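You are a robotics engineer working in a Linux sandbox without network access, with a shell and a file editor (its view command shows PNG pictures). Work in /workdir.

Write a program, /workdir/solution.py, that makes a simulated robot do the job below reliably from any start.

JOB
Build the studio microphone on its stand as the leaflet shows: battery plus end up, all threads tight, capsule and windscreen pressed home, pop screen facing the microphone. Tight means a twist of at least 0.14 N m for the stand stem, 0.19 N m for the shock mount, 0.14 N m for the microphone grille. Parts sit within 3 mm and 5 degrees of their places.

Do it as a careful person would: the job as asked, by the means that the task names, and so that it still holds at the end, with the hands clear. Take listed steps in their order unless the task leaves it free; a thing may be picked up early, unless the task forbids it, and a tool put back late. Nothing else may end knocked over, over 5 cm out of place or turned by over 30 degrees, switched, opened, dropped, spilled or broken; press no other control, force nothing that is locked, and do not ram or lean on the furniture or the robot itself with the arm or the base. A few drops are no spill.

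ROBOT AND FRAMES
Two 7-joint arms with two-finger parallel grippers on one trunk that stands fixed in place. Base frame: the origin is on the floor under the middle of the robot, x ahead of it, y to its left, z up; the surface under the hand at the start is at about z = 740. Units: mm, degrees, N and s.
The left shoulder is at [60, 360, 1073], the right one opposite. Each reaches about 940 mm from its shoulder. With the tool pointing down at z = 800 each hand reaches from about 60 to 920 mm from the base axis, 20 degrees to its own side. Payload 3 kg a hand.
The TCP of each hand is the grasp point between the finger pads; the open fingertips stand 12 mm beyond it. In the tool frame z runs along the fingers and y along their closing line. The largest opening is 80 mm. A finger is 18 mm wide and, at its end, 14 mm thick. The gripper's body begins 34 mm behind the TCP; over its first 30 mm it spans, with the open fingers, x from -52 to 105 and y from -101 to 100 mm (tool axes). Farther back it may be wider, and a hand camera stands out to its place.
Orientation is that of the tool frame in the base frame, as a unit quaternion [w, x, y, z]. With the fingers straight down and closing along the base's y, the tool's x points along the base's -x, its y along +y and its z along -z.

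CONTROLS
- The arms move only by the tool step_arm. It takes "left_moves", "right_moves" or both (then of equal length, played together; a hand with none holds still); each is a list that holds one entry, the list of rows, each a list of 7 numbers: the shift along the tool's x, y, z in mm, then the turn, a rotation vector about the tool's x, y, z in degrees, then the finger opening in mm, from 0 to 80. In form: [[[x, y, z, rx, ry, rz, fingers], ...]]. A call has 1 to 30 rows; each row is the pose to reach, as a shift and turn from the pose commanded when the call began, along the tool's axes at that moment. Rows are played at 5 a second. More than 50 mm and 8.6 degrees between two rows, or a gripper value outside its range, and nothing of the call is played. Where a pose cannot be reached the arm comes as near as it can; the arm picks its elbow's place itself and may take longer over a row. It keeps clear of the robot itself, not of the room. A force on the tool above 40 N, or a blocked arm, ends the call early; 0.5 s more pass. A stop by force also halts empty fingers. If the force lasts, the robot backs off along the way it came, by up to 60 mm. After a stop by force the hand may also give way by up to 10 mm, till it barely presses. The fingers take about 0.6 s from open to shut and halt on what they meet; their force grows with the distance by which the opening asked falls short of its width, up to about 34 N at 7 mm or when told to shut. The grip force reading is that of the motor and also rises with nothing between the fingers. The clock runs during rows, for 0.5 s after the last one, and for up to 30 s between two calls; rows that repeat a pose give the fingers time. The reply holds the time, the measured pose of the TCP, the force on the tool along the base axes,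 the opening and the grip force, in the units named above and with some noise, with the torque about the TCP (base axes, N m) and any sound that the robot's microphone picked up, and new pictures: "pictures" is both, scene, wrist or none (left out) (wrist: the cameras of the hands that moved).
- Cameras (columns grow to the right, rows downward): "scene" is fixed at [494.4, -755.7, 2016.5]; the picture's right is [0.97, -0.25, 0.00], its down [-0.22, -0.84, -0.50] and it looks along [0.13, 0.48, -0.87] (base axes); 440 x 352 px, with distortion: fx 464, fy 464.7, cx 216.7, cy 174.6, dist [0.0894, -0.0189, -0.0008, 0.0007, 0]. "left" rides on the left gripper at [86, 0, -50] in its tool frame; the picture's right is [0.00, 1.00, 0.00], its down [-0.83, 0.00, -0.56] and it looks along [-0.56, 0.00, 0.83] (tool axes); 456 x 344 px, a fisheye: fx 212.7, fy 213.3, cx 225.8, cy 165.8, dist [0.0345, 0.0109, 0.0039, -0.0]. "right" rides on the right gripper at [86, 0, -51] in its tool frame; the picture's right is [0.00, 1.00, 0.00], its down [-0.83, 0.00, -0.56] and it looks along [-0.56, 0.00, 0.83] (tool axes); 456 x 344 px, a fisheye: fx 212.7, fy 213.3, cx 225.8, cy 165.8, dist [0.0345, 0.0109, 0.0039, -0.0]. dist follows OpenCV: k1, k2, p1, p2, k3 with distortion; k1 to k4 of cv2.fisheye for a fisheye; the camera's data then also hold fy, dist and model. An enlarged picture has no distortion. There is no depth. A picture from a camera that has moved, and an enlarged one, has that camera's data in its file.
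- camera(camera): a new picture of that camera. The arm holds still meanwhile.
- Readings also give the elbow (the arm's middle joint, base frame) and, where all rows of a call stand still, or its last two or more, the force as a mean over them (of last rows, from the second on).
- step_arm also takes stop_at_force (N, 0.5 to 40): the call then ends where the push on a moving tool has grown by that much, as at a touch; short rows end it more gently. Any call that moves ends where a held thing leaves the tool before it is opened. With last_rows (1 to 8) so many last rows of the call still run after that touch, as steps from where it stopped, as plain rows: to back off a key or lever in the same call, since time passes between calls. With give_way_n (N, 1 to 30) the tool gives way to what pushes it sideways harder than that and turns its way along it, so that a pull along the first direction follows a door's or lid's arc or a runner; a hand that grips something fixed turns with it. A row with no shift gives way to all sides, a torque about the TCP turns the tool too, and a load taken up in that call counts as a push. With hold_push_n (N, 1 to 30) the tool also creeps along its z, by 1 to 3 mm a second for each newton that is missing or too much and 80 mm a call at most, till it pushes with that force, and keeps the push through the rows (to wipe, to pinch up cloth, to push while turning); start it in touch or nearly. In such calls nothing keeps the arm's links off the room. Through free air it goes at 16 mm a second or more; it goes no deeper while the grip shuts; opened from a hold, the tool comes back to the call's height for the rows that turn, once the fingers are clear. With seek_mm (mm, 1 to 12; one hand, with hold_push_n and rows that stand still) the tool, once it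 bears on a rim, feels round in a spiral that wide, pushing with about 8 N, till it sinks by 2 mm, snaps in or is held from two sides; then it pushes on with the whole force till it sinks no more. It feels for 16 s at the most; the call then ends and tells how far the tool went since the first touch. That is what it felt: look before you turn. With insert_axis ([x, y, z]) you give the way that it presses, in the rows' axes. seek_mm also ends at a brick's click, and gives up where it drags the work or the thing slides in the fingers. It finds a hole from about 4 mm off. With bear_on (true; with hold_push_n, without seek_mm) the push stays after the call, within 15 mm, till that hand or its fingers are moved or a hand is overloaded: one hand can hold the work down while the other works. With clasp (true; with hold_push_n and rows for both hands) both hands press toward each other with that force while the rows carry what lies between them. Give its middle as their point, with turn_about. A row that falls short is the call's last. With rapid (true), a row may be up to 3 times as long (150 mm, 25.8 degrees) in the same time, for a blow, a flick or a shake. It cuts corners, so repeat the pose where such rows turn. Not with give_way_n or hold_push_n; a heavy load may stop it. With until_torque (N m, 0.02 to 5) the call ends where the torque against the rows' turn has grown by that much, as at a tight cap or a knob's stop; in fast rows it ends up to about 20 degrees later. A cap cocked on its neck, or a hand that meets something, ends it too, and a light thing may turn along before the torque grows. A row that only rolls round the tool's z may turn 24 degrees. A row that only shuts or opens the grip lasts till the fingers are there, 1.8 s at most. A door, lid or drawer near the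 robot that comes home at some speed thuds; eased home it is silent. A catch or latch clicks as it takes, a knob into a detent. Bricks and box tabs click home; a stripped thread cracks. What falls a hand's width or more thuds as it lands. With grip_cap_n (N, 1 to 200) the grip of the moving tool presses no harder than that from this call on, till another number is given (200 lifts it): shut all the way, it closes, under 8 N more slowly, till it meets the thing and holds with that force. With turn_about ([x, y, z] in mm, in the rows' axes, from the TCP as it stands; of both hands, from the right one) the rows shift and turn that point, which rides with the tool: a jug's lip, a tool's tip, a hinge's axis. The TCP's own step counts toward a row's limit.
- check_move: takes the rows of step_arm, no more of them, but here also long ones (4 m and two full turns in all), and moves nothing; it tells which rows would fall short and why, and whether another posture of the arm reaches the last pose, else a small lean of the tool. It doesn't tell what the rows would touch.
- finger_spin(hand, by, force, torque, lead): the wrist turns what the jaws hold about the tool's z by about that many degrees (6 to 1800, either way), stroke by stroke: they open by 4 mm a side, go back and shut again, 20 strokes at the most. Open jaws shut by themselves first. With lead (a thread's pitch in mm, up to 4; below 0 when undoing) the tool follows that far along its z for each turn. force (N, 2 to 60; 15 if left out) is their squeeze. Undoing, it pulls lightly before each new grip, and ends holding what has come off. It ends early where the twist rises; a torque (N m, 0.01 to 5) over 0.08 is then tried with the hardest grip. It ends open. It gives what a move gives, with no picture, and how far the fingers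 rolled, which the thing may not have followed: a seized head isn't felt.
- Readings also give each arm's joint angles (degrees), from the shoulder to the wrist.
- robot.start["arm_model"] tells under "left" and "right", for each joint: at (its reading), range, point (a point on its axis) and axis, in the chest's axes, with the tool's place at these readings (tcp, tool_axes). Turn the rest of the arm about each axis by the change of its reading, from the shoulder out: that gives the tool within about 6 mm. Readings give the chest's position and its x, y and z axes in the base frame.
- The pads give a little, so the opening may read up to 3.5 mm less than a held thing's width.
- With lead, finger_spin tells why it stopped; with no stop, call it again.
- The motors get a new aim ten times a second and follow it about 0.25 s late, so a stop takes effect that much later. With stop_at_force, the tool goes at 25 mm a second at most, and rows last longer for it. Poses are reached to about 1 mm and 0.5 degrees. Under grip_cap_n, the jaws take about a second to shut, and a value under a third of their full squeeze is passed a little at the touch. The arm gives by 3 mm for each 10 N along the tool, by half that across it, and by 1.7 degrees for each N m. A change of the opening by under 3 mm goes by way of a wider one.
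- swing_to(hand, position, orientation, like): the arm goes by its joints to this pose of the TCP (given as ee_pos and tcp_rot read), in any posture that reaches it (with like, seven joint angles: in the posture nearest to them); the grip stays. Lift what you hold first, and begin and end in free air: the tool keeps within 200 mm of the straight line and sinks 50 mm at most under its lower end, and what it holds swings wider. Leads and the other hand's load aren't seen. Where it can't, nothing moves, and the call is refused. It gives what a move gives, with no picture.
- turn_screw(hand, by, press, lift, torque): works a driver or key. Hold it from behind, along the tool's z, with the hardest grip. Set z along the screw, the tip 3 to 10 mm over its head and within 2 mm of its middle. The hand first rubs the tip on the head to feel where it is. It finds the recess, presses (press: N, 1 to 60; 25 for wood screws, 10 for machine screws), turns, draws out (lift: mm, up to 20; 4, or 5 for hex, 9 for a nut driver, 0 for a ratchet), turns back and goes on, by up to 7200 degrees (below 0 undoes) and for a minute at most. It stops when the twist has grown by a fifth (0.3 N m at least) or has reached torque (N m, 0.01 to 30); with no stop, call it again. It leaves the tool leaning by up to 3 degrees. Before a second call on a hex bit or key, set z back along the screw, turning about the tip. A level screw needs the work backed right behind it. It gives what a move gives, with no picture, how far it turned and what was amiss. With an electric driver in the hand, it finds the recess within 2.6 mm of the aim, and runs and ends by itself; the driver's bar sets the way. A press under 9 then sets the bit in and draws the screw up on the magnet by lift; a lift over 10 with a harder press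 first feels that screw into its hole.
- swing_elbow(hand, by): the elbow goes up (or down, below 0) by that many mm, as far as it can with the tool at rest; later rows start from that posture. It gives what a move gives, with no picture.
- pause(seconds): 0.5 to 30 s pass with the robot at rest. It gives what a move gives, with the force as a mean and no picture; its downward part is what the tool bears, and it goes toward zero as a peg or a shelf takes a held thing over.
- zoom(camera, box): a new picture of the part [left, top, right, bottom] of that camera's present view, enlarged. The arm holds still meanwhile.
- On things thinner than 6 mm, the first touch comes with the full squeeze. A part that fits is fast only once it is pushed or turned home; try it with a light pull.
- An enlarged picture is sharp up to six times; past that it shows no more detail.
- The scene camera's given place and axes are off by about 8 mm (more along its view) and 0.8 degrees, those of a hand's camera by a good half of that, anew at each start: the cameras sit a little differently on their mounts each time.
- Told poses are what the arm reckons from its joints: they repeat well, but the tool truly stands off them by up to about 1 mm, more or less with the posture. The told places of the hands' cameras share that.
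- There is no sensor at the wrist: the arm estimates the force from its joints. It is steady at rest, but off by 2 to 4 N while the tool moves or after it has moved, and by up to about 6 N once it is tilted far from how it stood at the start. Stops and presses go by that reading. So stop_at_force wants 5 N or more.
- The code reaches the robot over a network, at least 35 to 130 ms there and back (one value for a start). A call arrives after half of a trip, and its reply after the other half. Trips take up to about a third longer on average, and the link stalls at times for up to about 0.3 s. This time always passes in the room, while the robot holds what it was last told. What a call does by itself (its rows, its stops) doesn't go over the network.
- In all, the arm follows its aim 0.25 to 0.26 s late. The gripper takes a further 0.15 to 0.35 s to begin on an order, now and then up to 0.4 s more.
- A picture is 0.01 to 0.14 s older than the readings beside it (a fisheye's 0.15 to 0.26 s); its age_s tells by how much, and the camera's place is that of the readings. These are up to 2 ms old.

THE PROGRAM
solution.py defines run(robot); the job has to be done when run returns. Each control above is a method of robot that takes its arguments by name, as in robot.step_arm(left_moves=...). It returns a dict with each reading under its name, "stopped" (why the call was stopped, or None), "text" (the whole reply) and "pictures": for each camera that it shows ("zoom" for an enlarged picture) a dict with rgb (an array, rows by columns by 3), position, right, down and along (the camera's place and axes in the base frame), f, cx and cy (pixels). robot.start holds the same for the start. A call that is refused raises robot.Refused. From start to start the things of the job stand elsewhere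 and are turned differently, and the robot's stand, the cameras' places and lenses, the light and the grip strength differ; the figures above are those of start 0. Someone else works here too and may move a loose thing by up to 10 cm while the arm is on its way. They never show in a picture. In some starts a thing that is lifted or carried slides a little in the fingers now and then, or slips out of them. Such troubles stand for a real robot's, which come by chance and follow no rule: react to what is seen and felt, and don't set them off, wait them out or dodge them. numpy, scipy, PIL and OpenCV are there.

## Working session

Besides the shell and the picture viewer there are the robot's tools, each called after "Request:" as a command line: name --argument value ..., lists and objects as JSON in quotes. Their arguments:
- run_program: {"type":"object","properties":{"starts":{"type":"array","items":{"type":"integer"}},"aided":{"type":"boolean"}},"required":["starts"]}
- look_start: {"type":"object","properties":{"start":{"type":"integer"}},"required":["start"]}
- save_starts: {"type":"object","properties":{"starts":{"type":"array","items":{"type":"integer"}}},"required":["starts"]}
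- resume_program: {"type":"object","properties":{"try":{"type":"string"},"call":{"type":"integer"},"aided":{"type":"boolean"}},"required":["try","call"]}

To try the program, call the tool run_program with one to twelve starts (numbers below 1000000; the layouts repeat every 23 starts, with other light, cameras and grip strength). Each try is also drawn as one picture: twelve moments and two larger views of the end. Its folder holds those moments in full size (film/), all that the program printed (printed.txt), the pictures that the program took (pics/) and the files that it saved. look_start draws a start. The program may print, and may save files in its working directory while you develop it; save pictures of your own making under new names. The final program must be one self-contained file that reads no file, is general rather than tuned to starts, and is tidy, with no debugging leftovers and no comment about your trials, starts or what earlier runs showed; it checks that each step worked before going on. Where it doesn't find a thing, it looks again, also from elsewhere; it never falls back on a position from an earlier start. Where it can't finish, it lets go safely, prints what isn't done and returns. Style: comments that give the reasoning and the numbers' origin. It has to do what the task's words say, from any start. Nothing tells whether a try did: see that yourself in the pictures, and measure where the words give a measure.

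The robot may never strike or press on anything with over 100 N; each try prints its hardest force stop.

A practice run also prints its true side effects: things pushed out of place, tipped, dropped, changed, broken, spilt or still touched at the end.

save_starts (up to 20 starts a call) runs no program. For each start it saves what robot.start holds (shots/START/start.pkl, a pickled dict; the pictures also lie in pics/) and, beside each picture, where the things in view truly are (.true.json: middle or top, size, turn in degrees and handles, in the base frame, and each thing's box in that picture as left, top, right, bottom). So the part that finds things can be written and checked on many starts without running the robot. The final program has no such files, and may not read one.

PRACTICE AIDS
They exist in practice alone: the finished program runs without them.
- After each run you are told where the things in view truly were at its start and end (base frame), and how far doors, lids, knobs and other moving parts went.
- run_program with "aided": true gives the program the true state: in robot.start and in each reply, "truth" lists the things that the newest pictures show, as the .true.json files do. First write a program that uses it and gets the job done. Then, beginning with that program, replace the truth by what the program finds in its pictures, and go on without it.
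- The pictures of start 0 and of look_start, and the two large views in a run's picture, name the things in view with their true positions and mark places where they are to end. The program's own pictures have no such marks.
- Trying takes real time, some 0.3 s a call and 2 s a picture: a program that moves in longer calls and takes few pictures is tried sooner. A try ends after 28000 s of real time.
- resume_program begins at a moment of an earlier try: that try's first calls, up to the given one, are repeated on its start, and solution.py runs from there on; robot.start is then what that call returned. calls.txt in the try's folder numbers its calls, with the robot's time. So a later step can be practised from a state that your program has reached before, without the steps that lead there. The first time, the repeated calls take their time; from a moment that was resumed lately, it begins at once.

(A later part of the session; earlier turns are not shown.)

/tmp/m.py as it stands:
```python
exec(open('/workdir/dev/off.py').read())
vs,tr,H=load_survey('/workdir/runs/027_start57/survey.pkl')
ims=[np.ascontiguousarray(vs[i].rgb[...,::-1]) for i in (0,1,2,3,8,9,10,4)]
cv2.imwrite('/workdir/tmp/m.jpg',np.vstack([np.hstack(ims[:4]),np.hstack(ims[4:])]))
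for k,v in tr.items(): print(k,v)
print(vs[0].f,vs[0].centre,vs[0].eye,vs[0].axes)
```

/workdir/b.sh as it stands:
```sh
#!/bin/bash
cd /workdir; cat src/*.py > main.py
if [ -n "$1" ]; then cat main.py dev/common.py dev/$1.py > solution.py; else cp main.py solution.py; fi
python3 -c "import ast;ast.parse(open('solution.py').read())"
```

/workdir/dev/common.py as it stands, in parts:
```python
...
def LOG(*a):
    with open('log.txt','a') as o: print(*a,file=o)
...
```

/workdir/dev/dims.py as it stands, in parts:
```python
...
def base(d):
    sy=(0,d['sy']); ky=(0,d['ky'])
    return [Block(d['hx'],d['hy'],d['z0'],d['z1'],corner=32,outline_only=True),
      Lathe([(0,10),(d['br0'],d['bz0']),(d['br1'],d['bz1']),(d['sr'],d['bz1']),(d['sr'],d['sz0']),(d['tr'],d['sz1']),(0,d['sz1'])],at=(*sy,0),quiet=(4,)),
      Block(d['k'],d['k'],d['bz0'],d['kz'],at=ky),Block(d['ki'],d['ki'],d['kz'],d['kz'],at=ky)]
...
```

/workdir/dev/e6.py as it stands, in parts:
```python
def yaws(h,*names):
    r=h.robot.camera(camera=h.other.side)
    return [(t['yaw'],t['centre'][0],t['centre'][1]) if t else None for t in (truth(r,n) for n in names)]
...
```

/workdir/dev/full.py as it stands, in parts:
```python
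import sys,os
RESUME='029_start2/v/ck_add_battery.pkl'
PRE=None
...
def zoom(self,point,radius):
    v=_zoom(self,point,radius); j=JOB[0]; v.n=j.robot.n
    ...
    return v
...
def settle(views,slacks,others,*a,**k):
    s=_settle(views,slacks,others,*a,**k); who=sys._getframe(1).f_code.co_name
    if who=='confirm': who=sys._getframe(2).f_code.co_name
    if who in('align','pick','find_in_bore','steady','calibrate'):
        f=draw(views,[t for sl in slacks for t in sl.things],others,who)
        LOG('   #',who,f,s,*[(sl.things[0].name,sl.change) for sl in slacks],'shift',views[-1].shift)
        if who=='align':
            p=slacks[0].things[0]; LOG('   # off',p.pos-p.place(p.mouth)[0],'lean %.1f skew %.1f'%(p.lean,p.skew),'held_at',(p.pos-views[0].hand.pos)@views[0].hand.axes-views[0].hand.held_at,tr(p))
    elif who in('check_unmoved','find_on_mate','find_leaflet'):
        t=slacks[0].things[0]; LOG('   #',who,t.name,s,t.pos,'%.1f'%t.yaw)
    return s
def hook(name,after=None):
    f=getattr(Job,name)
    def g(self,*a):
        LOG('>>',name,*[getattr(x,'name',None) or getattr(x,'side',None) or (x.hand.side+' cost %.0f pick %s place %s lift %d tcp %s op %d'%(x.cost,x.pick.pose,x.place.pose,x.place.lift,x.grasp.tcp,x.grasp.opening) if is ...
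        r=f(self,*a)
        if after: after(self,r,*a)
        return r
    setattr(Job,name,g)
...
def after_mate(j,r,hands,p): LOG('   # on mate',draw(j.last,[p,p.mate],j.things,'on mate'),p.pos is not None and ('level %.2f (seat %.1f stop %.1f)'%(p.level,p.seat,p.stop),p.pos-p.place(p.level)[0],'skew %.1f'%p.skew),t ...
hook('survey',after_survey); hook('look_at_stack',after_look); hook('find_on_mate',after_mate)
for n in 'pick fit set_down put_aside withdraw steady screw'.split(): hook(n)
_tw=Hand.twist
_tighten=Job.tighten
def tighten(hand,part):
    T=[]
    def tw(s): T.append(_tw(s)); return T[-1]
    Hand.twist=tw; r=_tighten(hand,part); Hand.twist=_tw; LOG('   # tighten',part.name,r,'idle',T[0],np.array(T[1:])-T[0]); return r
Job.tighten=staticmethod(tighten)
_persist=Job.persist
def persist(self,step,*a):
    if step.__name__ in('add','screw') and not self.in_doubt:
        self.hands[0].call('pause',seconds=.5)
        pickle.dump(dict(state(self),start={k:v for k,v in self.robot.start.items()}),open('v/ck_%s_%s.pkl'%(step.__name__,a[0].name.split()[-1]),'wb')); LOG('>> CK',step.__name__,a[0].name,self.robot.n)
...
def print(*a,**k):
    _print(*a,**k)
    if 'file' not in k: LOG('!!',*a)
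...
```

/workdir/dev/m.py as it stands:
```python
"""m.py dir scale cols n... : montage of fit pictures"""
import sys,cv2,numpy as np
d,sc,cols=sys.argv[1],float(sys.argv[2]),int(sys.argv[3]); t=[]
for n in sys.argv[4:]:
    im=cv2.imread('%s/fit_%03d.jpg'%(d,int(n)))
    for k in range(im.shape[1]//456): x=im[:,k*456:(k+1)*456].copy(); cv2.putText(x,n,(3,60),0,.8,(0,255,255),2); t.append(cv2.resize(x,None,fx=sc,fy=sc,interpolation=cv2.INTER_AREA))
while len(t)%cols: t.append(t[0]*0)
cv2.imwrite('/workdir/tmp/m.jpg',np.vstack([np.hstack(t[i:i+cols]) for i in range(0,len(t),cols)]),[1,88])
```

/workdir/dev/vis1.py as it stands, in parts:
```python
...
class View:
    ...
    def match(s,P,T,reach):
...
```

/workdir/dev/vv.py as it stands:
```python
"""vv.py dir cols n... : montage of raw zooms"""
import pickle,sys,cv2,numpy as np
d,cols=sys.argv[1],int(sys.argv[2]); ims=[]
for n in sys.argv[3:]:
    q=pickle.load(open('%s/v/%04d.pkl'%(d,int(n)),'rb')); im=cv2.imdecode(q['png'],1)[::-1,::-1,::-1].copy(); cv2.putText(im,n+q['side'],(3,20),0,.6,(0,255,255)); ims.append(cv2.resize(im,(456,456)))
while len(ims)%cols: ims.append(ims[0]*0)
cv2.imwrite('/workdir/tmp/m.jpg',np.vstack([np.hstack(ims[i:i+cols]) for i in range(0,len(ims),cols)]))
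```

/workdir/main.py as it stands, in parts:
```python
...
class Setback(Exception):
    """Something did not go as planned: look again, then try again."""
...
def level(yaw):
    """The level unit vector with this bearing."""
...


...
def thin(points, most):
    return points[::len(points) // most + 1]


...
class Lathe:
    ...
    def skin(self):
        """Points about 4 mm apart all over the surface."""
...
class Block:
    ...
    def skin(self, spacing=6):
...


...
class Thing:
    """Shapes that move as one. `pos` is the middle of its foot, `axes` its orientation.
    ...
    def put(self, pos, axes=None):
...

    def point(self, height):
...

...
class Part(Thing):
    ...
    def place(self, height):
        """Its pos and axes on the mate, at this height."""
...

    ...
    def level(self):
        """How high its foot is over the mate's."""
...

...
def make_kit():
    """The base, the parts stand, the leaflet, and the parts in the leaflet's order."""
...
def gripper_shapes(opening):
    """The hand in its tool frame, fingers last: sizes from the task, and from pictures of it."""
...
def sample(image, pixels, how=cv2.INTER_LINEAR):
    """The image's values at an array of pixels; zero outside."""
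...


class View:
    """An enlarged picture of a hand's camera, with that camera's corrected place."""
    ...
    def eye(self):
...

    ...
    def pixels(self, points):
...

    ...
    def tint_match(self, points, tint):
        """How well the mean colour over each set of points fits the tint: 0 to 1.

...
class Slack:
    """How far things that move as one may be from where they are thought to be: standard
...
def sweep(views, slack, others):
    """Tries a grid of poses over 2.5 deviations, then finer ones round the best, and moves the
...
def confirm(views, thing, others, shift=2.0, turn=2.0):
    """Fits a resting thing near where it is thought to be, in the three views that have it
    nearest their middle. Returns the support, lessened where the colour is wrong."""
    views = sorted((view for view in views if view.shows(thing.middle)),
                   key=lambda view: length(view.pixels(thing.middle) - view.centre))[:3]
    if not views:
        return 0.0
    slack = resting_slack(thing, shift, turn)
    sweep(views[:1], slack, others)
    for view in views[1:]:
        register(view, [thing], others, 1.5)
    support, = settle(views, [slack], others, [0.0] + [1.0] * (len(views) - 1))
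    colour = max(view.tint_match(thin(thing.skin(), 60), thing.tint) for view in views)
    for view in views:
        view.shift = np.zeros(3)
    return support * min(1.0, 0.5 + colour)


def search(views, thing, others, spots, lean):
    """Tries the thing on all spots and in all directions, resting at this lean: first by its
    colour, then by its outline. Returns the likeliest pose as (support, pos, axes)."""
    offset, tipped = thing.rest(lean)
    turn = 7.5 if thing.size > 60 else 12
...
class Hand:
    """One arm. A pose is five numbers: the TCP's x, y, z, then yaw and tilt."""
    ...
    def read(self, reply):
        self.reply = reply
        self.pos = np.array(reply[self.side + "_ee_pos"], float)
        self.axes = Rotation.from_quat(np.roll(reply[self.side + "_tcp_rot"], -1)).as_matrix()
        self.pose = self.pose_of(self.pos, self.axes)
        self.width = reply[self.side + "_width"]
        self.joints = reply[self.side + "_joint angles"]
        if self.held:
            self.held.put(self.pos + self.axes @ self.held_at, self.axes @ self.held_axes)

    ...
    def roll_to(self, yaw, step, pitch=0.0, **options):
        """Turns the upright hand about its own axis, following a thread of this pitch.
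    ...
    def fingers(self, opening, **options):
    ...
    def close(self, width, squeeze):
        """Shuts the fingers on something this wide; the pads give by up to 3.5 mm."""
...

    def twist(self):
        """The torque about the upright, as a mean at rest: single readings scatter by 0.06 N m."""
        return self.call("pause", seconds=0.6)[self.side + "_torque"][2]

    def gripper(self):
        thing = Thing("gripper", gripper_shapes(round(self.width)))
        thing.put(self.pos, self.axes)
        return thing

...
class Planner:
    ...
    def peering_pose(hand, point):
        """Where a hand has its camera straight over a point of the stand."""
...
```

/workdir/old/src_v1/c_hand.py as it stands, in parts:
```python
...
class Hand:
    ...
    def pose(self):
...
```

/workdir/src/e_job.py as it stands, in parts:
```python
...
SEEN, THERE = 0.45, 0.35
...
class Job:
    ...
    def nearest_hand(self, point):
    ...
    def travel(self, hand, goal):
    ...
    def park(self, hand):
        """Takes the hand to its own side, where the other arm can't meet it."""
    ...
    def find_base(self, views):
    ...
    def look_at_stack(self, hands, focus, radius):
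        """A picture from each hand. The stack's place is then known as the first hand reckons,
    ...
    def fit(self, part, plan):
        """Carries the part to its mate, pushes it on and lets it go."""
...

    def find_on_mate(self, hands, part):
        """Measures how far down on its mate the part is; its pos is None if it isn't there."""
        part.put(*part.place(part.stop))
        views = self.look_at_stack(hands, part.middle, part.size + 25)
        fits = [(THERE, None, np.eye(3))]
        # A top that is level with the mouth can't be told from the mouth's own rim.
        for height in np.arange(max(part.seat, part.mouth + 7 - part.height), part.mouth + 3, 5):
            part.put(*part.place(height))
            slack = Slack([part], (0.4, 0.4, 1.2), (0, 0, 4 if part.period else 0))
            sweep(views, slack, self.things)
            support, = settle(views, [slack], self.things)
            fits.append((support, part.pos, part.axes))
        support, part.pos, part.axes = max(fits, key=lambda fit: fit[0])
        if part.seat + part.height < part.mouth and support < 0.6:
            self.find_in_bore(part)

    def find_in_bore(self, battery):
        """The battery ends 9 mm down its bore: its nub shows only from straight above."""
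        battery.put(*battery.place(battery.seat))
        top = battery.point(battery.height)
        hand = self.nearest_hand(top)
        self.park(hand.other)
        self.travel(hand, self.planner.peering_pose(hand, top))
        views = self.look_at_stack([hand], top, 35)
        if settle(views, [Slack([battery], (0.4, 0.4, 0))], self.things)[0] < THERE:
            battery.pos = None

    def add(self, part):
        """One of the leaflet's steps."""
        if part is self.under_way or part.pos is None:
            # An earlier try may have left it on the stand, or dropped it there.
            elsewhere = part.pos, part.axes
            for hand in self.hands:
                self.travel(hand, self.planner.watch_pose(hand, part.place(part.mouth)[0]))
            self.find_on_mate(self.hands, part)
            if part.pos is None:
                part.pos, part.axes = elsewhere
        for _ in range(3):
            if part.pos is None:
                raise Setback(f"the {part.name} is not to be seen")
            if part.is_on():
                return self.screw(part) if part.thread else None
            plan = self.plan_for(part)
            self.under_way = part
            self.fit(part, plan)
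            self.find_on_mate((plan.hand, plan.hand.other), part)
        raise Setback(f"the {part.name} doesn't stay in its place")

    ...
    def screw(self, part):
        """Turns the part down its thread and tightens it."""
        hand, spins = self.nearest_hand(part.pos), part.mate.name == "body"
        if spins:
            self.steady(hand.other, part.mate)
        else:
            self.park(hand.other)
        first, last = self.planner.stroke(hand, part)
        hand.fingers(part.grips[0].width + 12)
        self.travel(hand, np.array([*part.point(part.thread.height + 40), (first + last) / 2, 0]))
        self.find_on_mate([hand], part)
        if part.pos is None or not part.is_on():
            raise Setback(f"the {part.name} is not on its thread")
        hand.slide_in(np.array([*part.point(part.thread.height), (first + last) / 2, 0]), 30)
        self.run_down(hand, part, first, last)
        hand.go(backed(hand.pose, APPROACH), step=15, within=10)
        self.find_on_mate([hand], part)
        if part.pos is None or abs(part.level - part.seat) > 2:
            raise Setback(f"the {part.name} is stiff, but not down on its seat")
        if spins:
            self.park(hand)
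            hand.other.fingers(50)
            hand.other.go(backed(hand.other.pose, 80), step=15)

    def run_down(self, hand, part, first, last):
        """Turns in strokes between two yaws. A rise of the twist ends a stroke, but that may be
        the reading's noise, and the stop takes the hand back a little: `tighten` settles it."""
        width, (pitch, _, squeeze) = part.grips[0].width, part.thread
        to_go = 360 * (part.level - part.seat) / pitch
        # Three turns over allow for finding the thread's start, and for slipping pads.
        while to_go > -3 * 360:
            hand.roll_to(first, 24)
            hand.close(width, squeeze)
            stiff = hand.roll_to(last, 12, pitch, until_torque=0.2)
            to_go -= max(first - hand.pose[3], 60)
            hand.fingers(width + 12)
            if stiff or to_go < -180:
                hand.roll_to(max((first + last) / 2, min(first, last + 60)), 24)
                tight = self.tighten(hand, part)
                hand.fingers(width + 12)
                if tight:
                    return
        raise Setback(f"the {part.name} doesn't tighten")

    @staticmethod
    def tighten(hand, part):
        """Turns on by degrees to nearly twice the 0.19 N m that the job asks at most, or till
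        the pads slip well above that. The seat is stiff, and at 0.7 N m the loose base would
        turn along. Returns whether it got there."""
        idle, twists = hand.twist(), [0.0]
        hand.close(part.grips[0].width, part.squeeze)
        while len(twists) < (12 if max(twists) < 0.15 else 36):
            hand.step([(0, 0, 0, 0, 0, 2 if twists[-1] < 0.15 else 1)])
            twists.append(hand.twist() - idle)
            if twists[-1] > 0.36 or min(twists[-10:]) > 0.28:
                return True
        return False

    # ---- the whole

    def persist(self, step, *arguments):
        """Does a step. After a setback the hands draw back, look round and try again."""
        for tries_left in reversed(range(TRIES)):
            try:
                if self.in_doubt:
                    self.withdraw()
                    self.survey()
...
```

View /workdir/runs/032_start2/film.png

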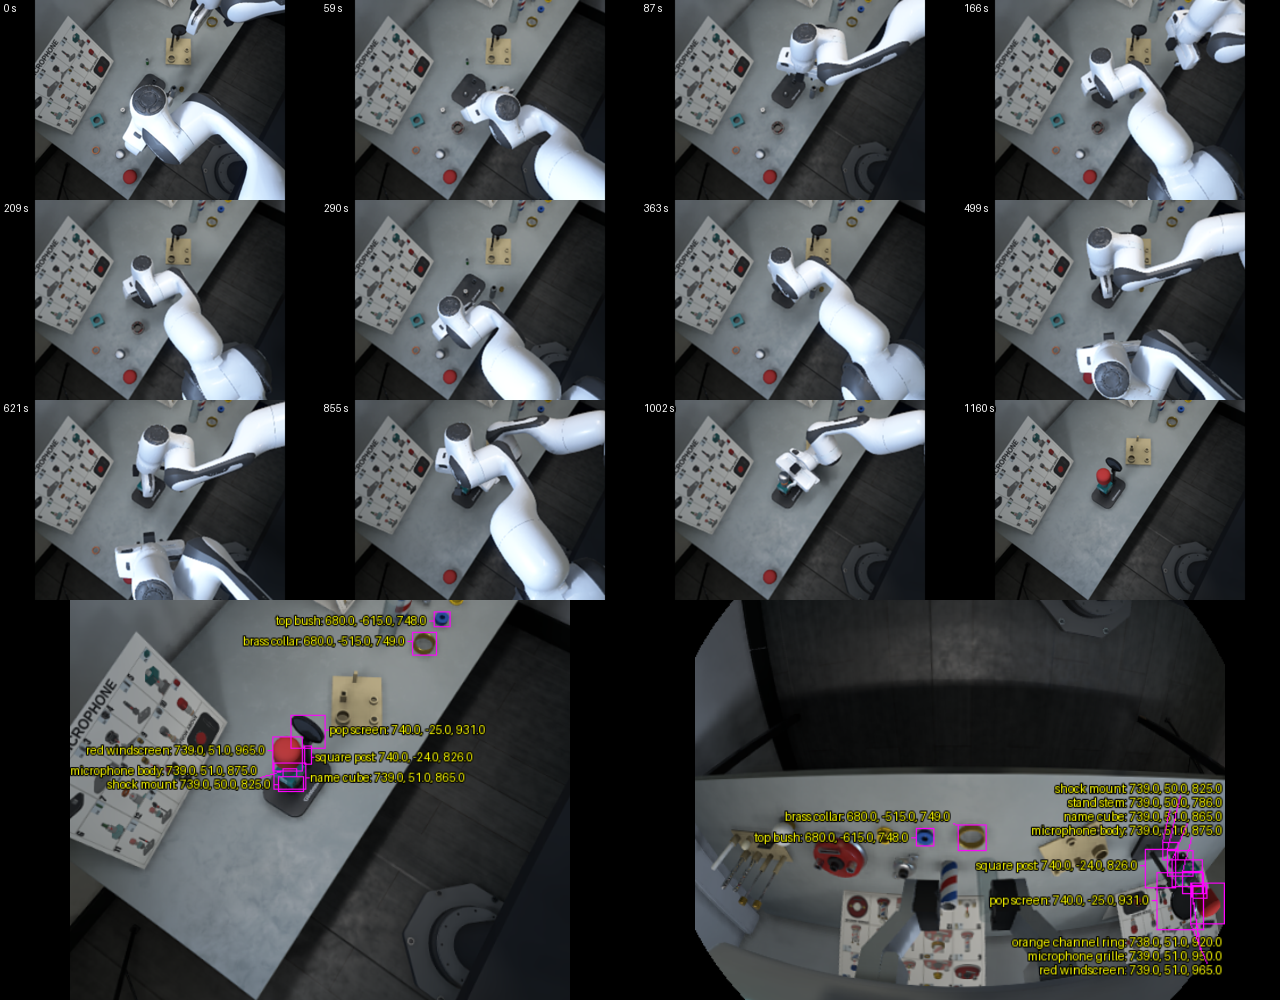

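```bash
cd /workdir && ls -l --time-style=full-iso runs/032_start2/v | awk '{print $7,$9}' | cut -c1-8,19-50 | sort | awk 'NR%3==1' | tr '\n' ';'; echo; ls -l --time-style=full-iso runs/029_start2/v | awk '{print $7,$9}' | cut -c1-8,19-50 | sort | awk 'NR%5==1' | tr '\n' ';'; echo; ls -l --time-style=full-iso runs/027_start*/survey.pkl runs/028_start*/printed.txt runs/029_start2/solution.py runs/032_start2/solution.py runs/032_start2/film.png| awk '{print $7,$9}'; python3 dev/m.py runs/032_start2 1 3 1 5 10 3 29
```

```text
 ;20:50:20 0352.pkl;20:50:56 0362.pkl;20:51:28 0370.pkl;20:51:50 ck_add_ring.pkl;20:52:33 0387.pkl;20:52:57 0396.pkl;20:53:13 ck_add_capsule.pkl;20:53:59 0415.pkl;20:54:08 0419.pkl;20:54:32 ck_add_grille.pkl;20:55:23 0440.pkl;20:55:56 0449.pkl;20:57:05 0462.pkl;21:13:10 0644.pkl;21:13:57 0655.pkl;21:14:27 0663.pkl;21:15:12 0676.pkl;21:15:33 0682.pkl;21:15:54 0689.pkl;21:16:28 0701.pkl;21:16:49 0708.pkl;21:17:12 0716.pkl;
 ;19:52:08 0010.pkl;19:52:28 0020.pkl;19:53:25 0030.pkl;19:54:02 0043.pkl;19:56:04 0060.pkl;19:56:40 0072.pkl;20:00:16 ck_add_mount.pkl;20:01:01 0176.pkl;20:01:36 0189.pkl;20:06:19 0305.pkl;20:07:00 ck_add_cube.pkl;20:08:02 0334.pkl;20:09:08 0349.pkl;20:09:54 0365.pkl;20:11:03 0380.pkl;20:12:20 0394.pkl;20:12:43 0407.pkl;20:13:49 0420.pkl;20:14:11 0432.pkl;20:15:17 0446.pkl;20:16:25 0459.pkl;20:16:44 0471.pkl;
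18:34:38.733666479 runs/027_start46/survey.pkl
18:35:53.044107860 runs/027_start47/survey.pkl
18:34:38.863019342 runs/027_start49/survey.pkl
18:35:14.801652697 runs/027_start51/survey.pkl
18:35:14.504848065 runs/027_start57/survey.pkl
18:35:09.653473835 runs/027_start60/survey.pkl
18:34:40.687554347 runs/027_start61/survey.pkl
18:35:11.142191820 runs/027_start63/survey.pkl
18:34:37.186360153 runs/027_start65/survey.pkl
19:38:19.645536658 runs/028_start46/printed.txt
19:38:18.929728488 runs/028_start49/printed.txt
19:38:20.493880256 runs/028_start51/printed.txt
19:38:58.385538292 runs/028_start56/printed.txt
19:38:19.522669702 runs/028_start57/printed.txt
19:51:44.504213249 runs/029_start2/solution.py
00:00:00.000000000 runs/032_start2/film.png
20:31:57.041693819 runs/032_start2/solution.py
```

View /workdir/tmp/m.jpg

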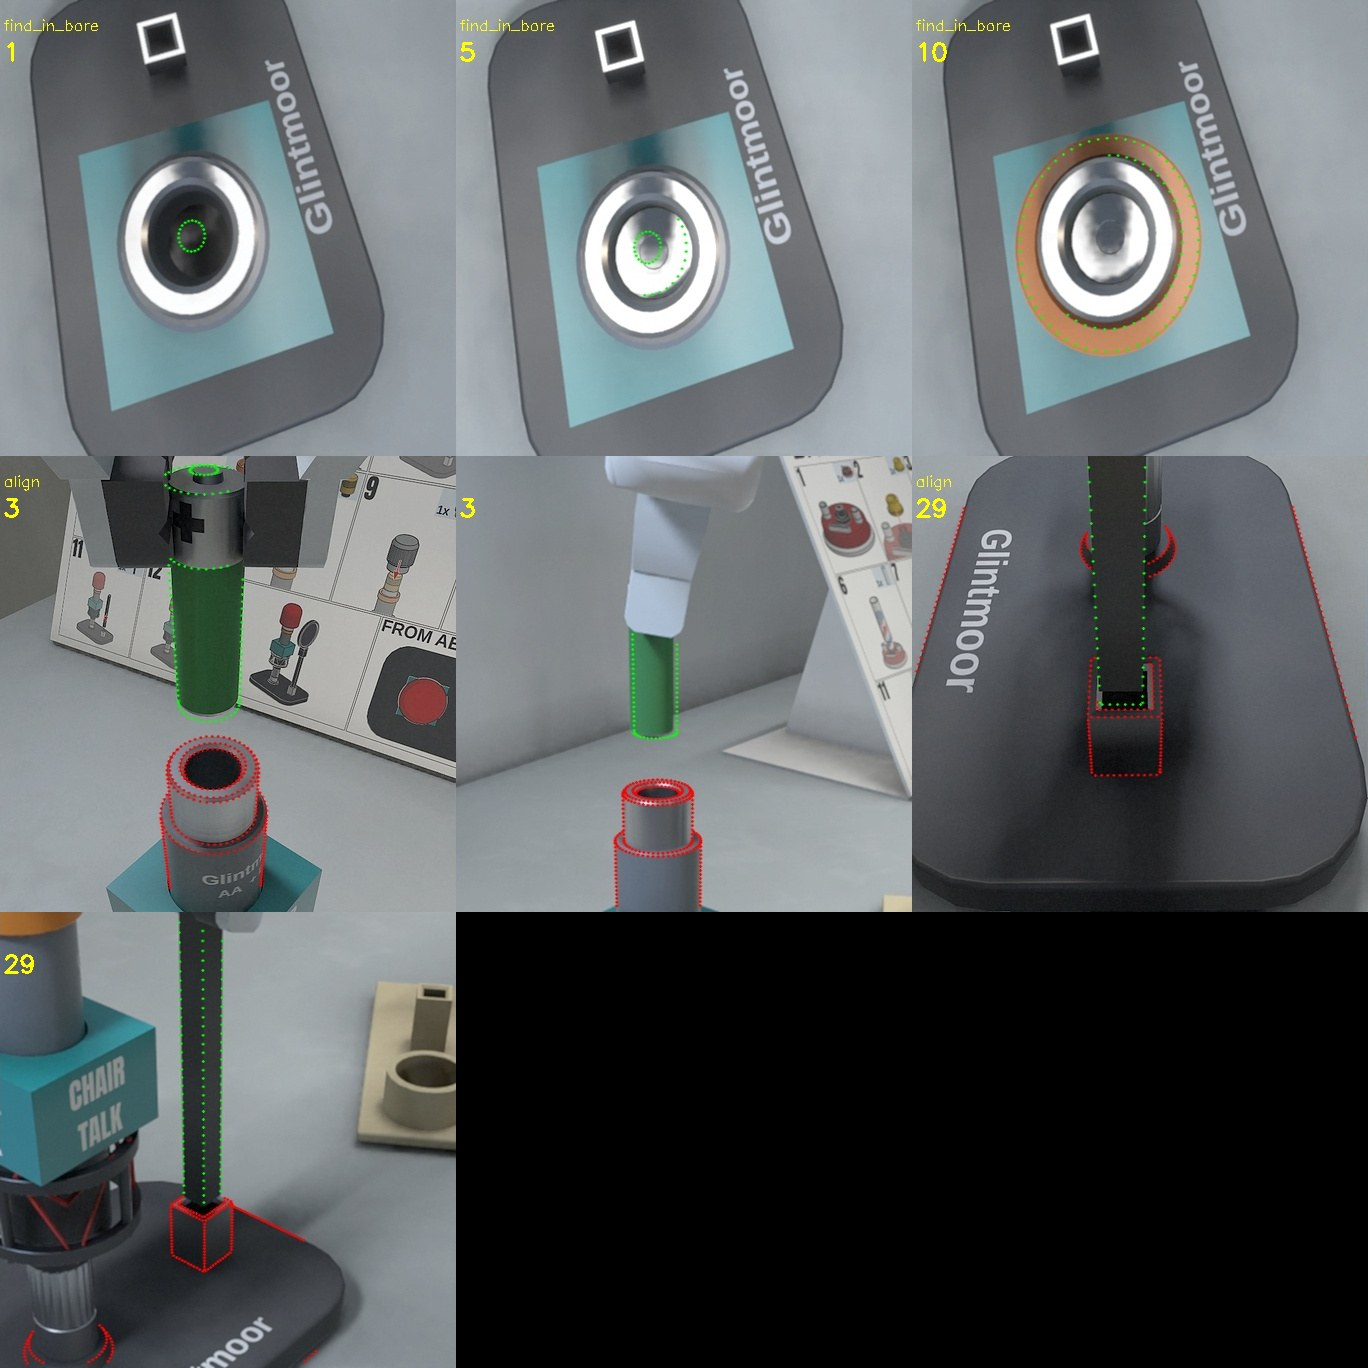

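```bash
cd /workdir && cat >> dev/off.py <<'E'
class OH: pass
def load(d,n,things=None):
    """a saved zoom of a dev run -> (view, things by name, record)"""
    q=pickle.load(open('%s/v/%04d.pkl'%(d,n),'rb')); base,stand,leaf,parts=things or make_kit(); O=[base,stand,leaf,*parts]
    for t,(p,a) in zip(O,q['T']): t.pos,t.axes=p,a
    H=q['H'][q['side']=='right']; h=OH(); h.mount,h.table_tint,h.side=H['mount'],H['table_tint'],q['side']; gs=[]
    for x in q['H']: g=Thing('gripper',gripper_shapes(round(x['width']))); g.put(x['pos'],x['axes']); gs.append(g)
    return View(dict(q['pic'],rgb=cv2.imdecode(q['png'],1)),h,gs),{t.name:t for t in O},q
E
grep -B2 'find_in_bore' runs/032_start2/log.txt | grep zoom; cat > tmp/x.py <<'E'
exec(open('/workdir/dev/off.py').read())
import re
L=open('runs/032_start2/log.txt').read().split('\n')
for i,l in enumerate(L):
    if '# find_in_bore' in l:
        n=int(L[i-1].split()[0]); v,N,q=load('runs/032_start2',n); b=N['body']
        for r,h in ((0,106),(3,105),(5,105),(10,115)):
            pts=b.point(h)+r*level(np.arange(0,360,15.)); t=sample(v.tints,v.pixels(pts))[:,0]-v.hand.table_tint[0]; print(n,r,np.percentile(t,[10,50,90]))
E
python3 tmp/x.py
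```

```text
346 zoom l
375 zoom l
401 zoom l
346 0 [-1.28 -1.28 -1.28]
346 3 [-2.09 -1.81 -1.35]
346 5 [-2.01 -1.86 -1.38]
346 10 [-0.21  0.46  0.47]
375 0 [-0.54 -0.54 -0.54]
375 3 [-0.86 -0.03  0.47]
375 5 [-0.89  0.47  0.47]
375 10 [-0.03  0.47  0.47]
401 0 [-0.96 -0.96 -0.96]
401 3 [-0.92 -0.49 -0.02]
401 5 [-0.93  0.33  0.47]
401 10 [0.02 0.47 0.47]
```

```bash
cd /workdir && cat > dev/ed.py <<'E'
def sub(f,a,b,n=1):
    s=open(f).read(); assert s.count(a)>=1,(f,a); assert n==0 or s.count(a)==n,(f,a,s.count(a)); open(f,'w').write(s.replace(a,b))
def between(f,a,b,new):
    s=open(f).read(); i=s.index(a); j=s.index(b,i); open(f,'w').write(s[:i]+new+s[j:])
A,B,C,D,J=['/workdir/src/%s.py'%x for x in 'a_core b_vision c_hand d_plan e_job'.split()]; F='/workdir/dev/full.py'
E
python3 - <<'E'
exec(open('dev/ed.py').read())
between(C,"    def twist(self)","    def gripper(self)","")
sub(C,'''        self.joints = reply[self.side + "_joint angles"]
''','''        self.joints = reply[self.side + "_joint angles"]
        self.twist = reply[self.side + "_torque"][2]
''')
between(J,"    def find_on_mate","    def add(self",'''    def find_on_mate(self, hands, part):
        """Measures how far down on its mate the part is; its pos is None if it isn't there."""
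        part.put(*part.place(part.stop))
        views = self.look_at_stack(hands, part.middle, part.size + 25)
        # The battery ends 9 mm down its bore. From the side it shows only if it sticks out.
        sinks = part.name == "battery"
        lowest = part.mouth + 7 - part.height if sinks else part.seat
        fits = [(0.6 if sinks else THERE, None, np.eye(3))]
        for height in np.arange(lowest, part.mouth + 3, 5):
            part.put(*part.place(height))
            slack = Slack([part], (0.4, 0.4, 1.2), (0, 0, 4 if part.period else 0))
            sweep(views, slack, self.things)
            support, = settle(views, [slack], self.things)
            fits.append((support, part.pos, part.axes))
        _, part.pos, part.axes = max(fits, key=lambda fit: fit[0])
        if sinks and part.pos is None and self.shines(part.place(part.seat + part.height)[0]):
            part.put(*part.place(part.seat))

    def shines(self, point):
        """Looks straight down the body's bore. Empty, it has a sixth of the table's brightness;
        the battery's cap has at least two fifths."""
        hand = self.nearest_hand(point)
        self.park(hand.other)
        self.travel(hand, self.planner.peering_pose(hand, point))
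        view, = self.look_at_stack([hand], point, 35)
        tints = sample(view.tints, view.pixels(point + 4 * level(np.arange(0, 360, 15))))
        return np.median(tints[:, 0]) - hand.table_tint[0] > np.log(0.28)

''')
sub(J,'''        self.find_on_mate([hand], part)
        if part.pos is None or abs(part.level - part.seat) > 2:''','''        if not spins:
            # The loose base may have turned along by a few degrees.
            self.find_base([hand.zoom(self.base.point(15), 100)])
        self.find_on_mate([hand], part)
        if part.pos is None or abs(part.level - part.seat) > 2.5:''')
between(J,"    def run_down","    # ---- the whole",'''    def run_down(self, hand, part, first, last):
        """Turns in strokes between two yaws. A rise of the twist ends a stroke, but that may be
        the reading's noise, and the stop takes the hand back a little: `tighten` settles it."""
        width, (pitch, _, squeeze) = part.grips[0].width, part.thread
        turned, idle = 0, [hand.twist]
        # Each thread takes three turns; the rest allows for slipping pads.
        while turned < 6 * 360:
            hand.roll_to(first, 24)
            idle.append(hand.twist)
            hand.close(width, squeeze)
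            stiff = hand.roll_to(last, 24 if turned < 2 * 360 else 12, pitch, until_torque=0.3)
            turned += max(first - hand.pose[3], 60)
            hand.fingers(width + 12)
            idle.append(hand.twist)
            if stiff or turned > 3 * 360:
                hand.roll_to(max((first + last) / 2, min(first, last + 60)), 24)
                tight = self.tighten(hand, part, np.mean([*idle, hand.twist]))
                hand.fingers(width + 12)
                if tight:
                    return
        raise Setback(f"the {part.name} doesn't tighten")

    @staticmethod
    def tighten(hand, part, idle):
        """Turns on in small steps to well over the 0.19 N m that the job asks at most. Readings
        scatter by 0.08 N m, so three in a row decide. The pads slip before the loose base turns
        along, at 0.7 N m. Returns whether the twist got there."""
        hand.close(part.grips[0].width, 1.5 * part.thread.squeeze)
        twists = [0, 0]
        for count in range(30):
            hand.step([(0, 0, 0, 0, 0, 2 if twists[-1] < 0.2 else 1)])
            twists.append(hand.twist - idle)
            if np.mean(twists[-3:]) > 0.32:
                return True
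            if count > 8 and np.mean(twists[-5:]) < 0.12:
                break
        return False

''')
sub(B,'''    colour = max(view.tint_match(thin(thing.skin(), 60), thing.tint) for view in views)
    for view in views:
        view.shift = np.zeros(3)
    return support * min(1.0, 0.5 + colour)
''','''    colour = max(view.tint_match(thin(thing.skin(), 60), thing.tint) for view in views)
    if thing.name == "battery":
        # Its ends differ little in outline, but the plus end is silver and the rest green.
        ends = np.array([[thing.point(end + k) for k in range(5)] for end in (5, 41)])
        minus, plus = sum(sample(view.tints, view.pixels(ends))[..., 2].sum(1) for view in views)
        support *= minus > plus
    for view in views:
        view.shift = np.zeros(3)
    return support * min(1.0, 0.5 + colour)
''')
between(F,"_tw=Hand.twist","_persist=Job.persist","""_tighten=Job.tighten
def tighten(hand,part,idle):
    T=[]; st=Hand.step
    def step(s,rows,**k): r=st(s,rows,**k); T.append((s.twist-idle,s.pose[3])); return r
    Hand.step=step
    try: r=_tighten(hand,part,idle)
    finally: Hand.step=st
    T=np.array(T); LOG('   # tighten',part.name,r,'idle %.2f'%idle,' '.join('%.2f'%t for t in T[:,0]),'| dyaw',' '.join('%.1f'%t for t in -np.diff(T[:,1]))); return r
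Job.tighten=staticmethod(tighten)
""")
sub(F,"'find_in_bore',","")
sub(F,"RESUME='029_start2/v/ck_add_battery.pkl'","RESUME=None")
sub(F,"hook('survey',after_survey);","""def after_shines(j,r,p): v=j.last[0]; LOG('   # shines',r,np.percentile(sample(v.tints,v.pixels(p+4*level(np.arange(0,360,15))))[:,0]-v.hand.table_tint[0],[10,50,90]))
hook('shines',after_shines); hook('survey',after_survey);""")
sub(F,"'cpu %.0f'%time.process_time())","'cpu %.0f'%time.process_time(),time.strftime('%H:%M:%S'))")
E
grep -n "def find_base" -A14 src/e_job.py
```

```text
96:    def find_base(self, views):
97-        if self.base.pos is None or confirm(views, self.base, self.things) < SEEN:
98-            for thing in self.stack:
99-                thing.pos = None
100-            self.find(views, self.base)
101-        if self.base.pos is None:
102-            raise Setback("the base is not to be seen")
103-        for hand in self.hands:
104-            if not hand.mount.any():
105-                self.calibrate(hand)
106-        self.restack()
107-
108-    def restack(self):
109-        self.base.pos[2] = TABLE
110-        for part in self.stack[1:]:
```

```bash
cd /workdir
cat > dev/s.py <<'E'
"""s.py dir... : summary of dev runs"""
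import sys,re
for d in sys.argv[1:]:
    L=open(d+'/log.txt').read().split('\n'); print('=====',d,len([l for l in L if l[:1].isdigit()]),'calls')
    cur=''; row={}
    for l in L:
        m=re.match(r'>> CK add (.*) (\d+)',l)
        if m: cur=m[1]; row.setdefault(cur,['@'+m[2]])
        R=row.setdefault(cur,[])
        if l.startswith('>> fit'): m=re.search(r'(left|right) cost (\d+) pick \[(.*?)\]',l); R.append('%s%s t%d'%(m[1][0],m[2],float(m[3].split()[-1])))
        elif l.startswith('>> set_down'): R.append('SETDOWN')
        elif l.startswith('   # pick'): R.append('p'+re.search(r'\[(.*?)\]',l)[1])
        elif l.startswith('   # align'): R.append('a'+'/'.join(re.search(r'\[(.*?)\]',l)[1].split()))
        elif l.startswith('   # on mate'): m=re.search(r'level (\S+) \(seat (\S+)',l); R.append('L%+.1f'%(float(m[1])-float(m[2])) if m else 'ABSENT')
        elif l.startswith('   # shines'): R.append(l[5:])
        elif l.startswith('   # tighten'): m=re.search(r'(True|False) idle \S+ (.*) \|',l); R.append('T(%s)'%' '.join(m[2].split()[-4:]) if m[1]=='True' else 'f%d'%len(m[2].split()))
        elif l.startswith('!!') and 'in place' not in l: R.append('\n      '+l[:200]+'\n     ')
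        elif l[:1].isdigit() and ('heard' in l and 'snap' not in l or 'stopped' in l and 'torque grew' not in l): R.append('<%s %s>'%(l.split()[0],l.split(']')[-1].strip()[:70]))
    for k,R in row.items(): print(' %-11s'%k,*R)
E
./b.sh full
```

```text
(no output)
```

Request:
run_program --starts '[0,1,3,7]' --aided true

```text
start 0: the program ran to its end; ended at 973 s after 483 calls; force stops 0; side effects: none; picture: runs/033_start0/film.png
truly, at the start (base frame, mm): microphone body middle [726.0, -404.0, 797.0], turned 158.0 degrees; name cube middle [825.0, 64.0, 755.0], turned 27.0 degrees; green battery middle [581.0, -192.0, 765.0], turned -91.0 degrees; orange channel ring middle [739.0, 210.0, 744.0], turned -90.0 degrees; square post middle [874.0, -335.0, 819.0], turned -86.0 degrees; pop screen middle [848.0, -395.0, 824.0], turned -86.0 degrees; stand stem middle [697.0, 80.0, 765.0], turned 105.0 degrees; shock mount middle [602.0, -82.0, 765.0], turned -4.0 degrees; microphone capsule middle [673.0, -252.0, 756.0], turned -100.0 degrees; microphone grille middle [732.0, 15.0, 765.0], turned -170.0 degrees; red windscreen middle [624.0, 158.0, 767.0], turned 42.0 degrees; brass collar middle [680.0, -665.0, 749.0], turned -90.0 degrees; clear tube middle [780.0, -625.0, 815.0], turned -90.0 degrees; microphone parts stand middle [836.0, -331.0, 764.0], turned -86.0 degrees; striped drum middle [785.0, -715.0, 799.0], turned -90.0 degrees; top bush middle [680.0, -765.0, 748.0], turned -90.0 degrees
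truly, at the end (base frame, mm): microphone body middle [740.0, -100.0, 875.0], turned -106.0 degrees; name cube middle [740.0, -100.0, 865.0], turned 90.0 degrees; green battery middle [740.0, -100.0, 898.0], turned -73.0 degrees; orange channel ring middle [741.0, -100.0, 920.0], turned 137.0 degrees; square post middle [740.0, -175.0, 826.0], turned 0.0 degrees; pop screen middle [740.0, -174.0, 931.0], turned -90.0 degrees; stand stem middle [740.0, -100.0, 786.0], turned 70.0 degrees; shock mount middle [740.0, -100.0, 825.0], turned 10.0 degrees; microphone capsule middle [740.0, -100.0, 941.0], turned -73.0 degrees; microphone grille middle [740.0, -100.0, 950.0], turned -173.0 degrees; red windscreen middle [740.0, -100.0, 965.0], turned 37.0 degrees
in place: stem
in place: shock mount
in place: body
in place: name cube
in place: battery
in place: ring
in place: capsule
in place: grille
in place: windscreen
in place: post
in place: pop screen

start 1: the program ran to its end; ended at 1030 s after 546 calls; force stops 0; side effects: none; picture: runs/033_start1/film.png
truly, at the start (base frame, mm): microphone body middle [867.0, 72.0, 797.0], turned -33.0 degrees; name cube middle [880.0, 370.0, 755.0], turned 74.0 degrees; green battery middle [767.0, -252.0, 774.0], turned -89.0 degrees; orange channel ring middle [776.0, 243.0, 744.0], turned 127.0 degrees; square post middle [832.0, -264.0, 819.0], turned -79.0 degrees; pop screen middle [814.0, -327.0, 824.0], turned -79.0 degrees; stand stem middle [572.0, -138.0, 765.0], turned 109.0 degrees; shock mount middle [604.0, -29.0, 765.0], turned 140.0 degrees; microphone capsule middle [806.0, -232.0, 765.0], turned -157.0 degrees; microphone grille middle [691.0, 292.0, 765.0], turned 63.0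 degrees; red windscreen middle [584.0, 224.0, 767.0], turned 115.0 degrees; microphone stand base middle [740.0, 25.0, 760.0], turned -90.0 degrees; clear tube middle [780.0, -475.0, 815.0], turned -90.0 degrees
truly, at the end (base frame, mm): microphone body middle [740.0, 50.0, 875.0], turned -61.0 degrees; name cube middle [741.0, 50.0, 865.0], turned 90.0 degrees; green battery middle [741.0, 49.0, 898.0], turned -39.0 degrees; orange channel ring middle [741.0, 50.0, 920.0], turned 69.0 degrees; square post middle [740.0, -25.0, 826.0], turned 0.0 degrees; pop screen middle [740.0, -25.0, 931.0], turned -90.0 degrees; stand stem middle [740.0, 50.0, 786.0], turned 128.0 degrees; shock mount middle [740.0, 50.0, 825.0], turned 136.0 degrees; microphone capsule middle [740.0, 50.0, 941.0], turned 142.0 degrees; microphone grille middle [740.0, 50.0, 950.0], turned -41.0 degrees; red windscreen middle [740.0, 50.0, 965.0], turned 90.0 degrees; brass collar middle [680.0, -515.0, 749.0], turned -90.0 degrees; top bush middle [680.0, -615.0, 748.0], turned -90.0 degrees
in place: stem
in place: shock mount
in place: body
in place: name cube
in place: battery
in place: ring
in place: capsule
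setback: the grille is not where it was
in place: grille
in place: windscreen
in place: post
in place: pop screen

start 3: the program ran to its end; ended at 1168 s after 597 calls; force stops 0; side effects: none; picture: runs/033_start3/film.png
truly, at the start (base frame, mm): microphone body middle [642.0, -184.0, 797.0], turned -54.0 degrees; name cube middle [677.0, 486.0, 755.0], turned -125.0 degrees; green battery middle [773.0, -95.0, 765.0], turned 138.0 degrees; orange channel ring middle [713.0, 297.0, 744.0], turned 57.0 degrees; square post middle [863.0, -236.0, 819.0], turned -84.0 degrees; pop screen middle [840.0, -297.0, 824.0], turned -84.0 degrees; stand stem middle [705.0, 203.0, 765.0], turned 135.0 degrees; shock mount middle [639.0, -8.0, 765.0], turned -41.0 degrees; microphone capsule middle [821.0, -96.0, 756.0], turned -172.0 degrees; microphone grille middle [911.0, 131.0, 765.0], turned -137.0 degrees; red windscreen middle [789.0, 417.0, 767.0], turned -143.0 degrees; clear tube middle [830.0, -425.0, 815.0], turned -90.0 degrees; microphone parts stand middle [825.0, -234.0, 764.0], turned -84.0 degrees; brass collar middle [730.0, -465.0, 749.0], turned -90.0 degrees; striped drum middle [835.0, -515.0, 799.0], turned -90.0 degrees; top bush middle [730.0, -565.0, 748.0], turned -90.0 degrees
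truly, at the end (base frame, mm): microphone body middle [790.0, 99.0, 875.0], turned -60.0 degrees; name cube middle [791.0, 100.0, 865.0], turned 179.0 degrees; green battery middle [791.0, 99.0, 898.0], turned 118.0 degrees; orange channel ring middle [791.0, 99.0, 920.0], turned -9.0 degrees; square post middle [790.0, 24.0, 826.0], turned 0.0 degrees; pop screen middle [790.0, 24.0, 931.0], turned 90.0 degrees; stand stem middle [790.0, 100.0, 786.0], turned 85.0 degrees; shock mount middle [790.0, 100.0, 825.0], turned -50.0 degrees; microphone capsule middle [1252.0, -194.0, 752.0], turned 172.0 degrees; microphone grille middle [790.0, 99.0, 950.0], turned -40.0 degrees; red windscreen middle [790.0, 99.0, 965.0], turned 106.0 degrees
in place: stem
in place: shock mount
in place: body
in place: name cube
in place: battery
in place: ring
setback: the capsule slipped out of the fingers
in place: capsule
in place: grille
in place: windscreen
setback: the right hand falls short of its goal
in place: post
setback: the right hand falls short of its goal
in place: pop screen

start 7: the program ran to its end; ended at 925 s after 462 calls; force stops 0; side effects: none; picture: runs/033_start7/film.png
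truly, at the start (base frame, mm): microphone body middle [711.0, -72.0, 797.0], turned -142.0 degrees; name cube middle [749.0, 411.0, 755.0], turned 29.0 degrees; green battery middle [582.0, -15.0, 765.0], turned 17.0 degrees; orange channel ring middle [565.0, 379.0, 744.0], turned 20.0 degrees; square post middle [744.0, -215.0, 819.0], turned -83.0 degrees; pop screen middle [722.0, -276.0, 824.0], turned -83.0 degrees; stand stem middle [569.0, 144.0, 765.0], turned -116.0 degrees; shock mount middle [593.0, 79.0, 765.0], turned -177.0 degrees; microphone capsule middle [875.0, -3.0, 756.0], turned 52.0 degrees; microphone grille middle [725.0, 269.0, 765.0], turned -131.0 degrees; red windscreen middle [596.0, 264.0, 767.0], turned -70.0 degrees; microphone parts stand middle [706.0, -214.0, 764.0], turned -83.0 degrees; clear tube middle [780.0, -425.0, 815.0], turned -90.0 degrees; brass collar middle [680.0, -465.0, 749.0], turned -90.0 degrees; microphone stand base middle [740.0, 75.0, 760.0], turned -90.0 degrees; striped drum middle [785.0, -515.0, 799.0], turned -90.0 degrees
truly, at the end (base frame, mm): microphone body middle [740.0, 100.0, 875.0], turned -152.0 degrees; name cube middle [740.0, 100.0, 865.0], turned 0.0 degrees; green battery middle [739.0, 100.0, 898.0], turned 3.0 degrees; orange channel ring middle [740.0, 100.0, 920.0], turned -4.0 degrees; square post middle [740.0, 25.0, 826.0], turned 0.0 degrees; pop screen middle [741.0, 25.0, 931.0], turned -90.0 degrees; stand stem middle [740.0, 100.0, 786.0], turned -115.0 degrees; shock mount middle [740.0, 100.0, 825.0], turned 173.0 degrees; microphone capsule middle [740.0, 100.0, 941.0], turned 67.0 degrees; microphone grille middle [740.0, 100.0, 950.0], turned -167.0 degrees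; red windscreen middle [740.0, 100.0, 965.0], turned -98.0 degrees; top bush middle [680.0, -565.0, 748.0], turned -90.0 degrees; brass collar middle [680.0, -465.0, 749.0], turned -90.0 degrees
in place: stem
in place: shock mount
in place: body
in place: name cube
in place: battery
in place: ring
in place: capsule
in place: grille
in place: windscreen
in place: post
in place: pop screen
```

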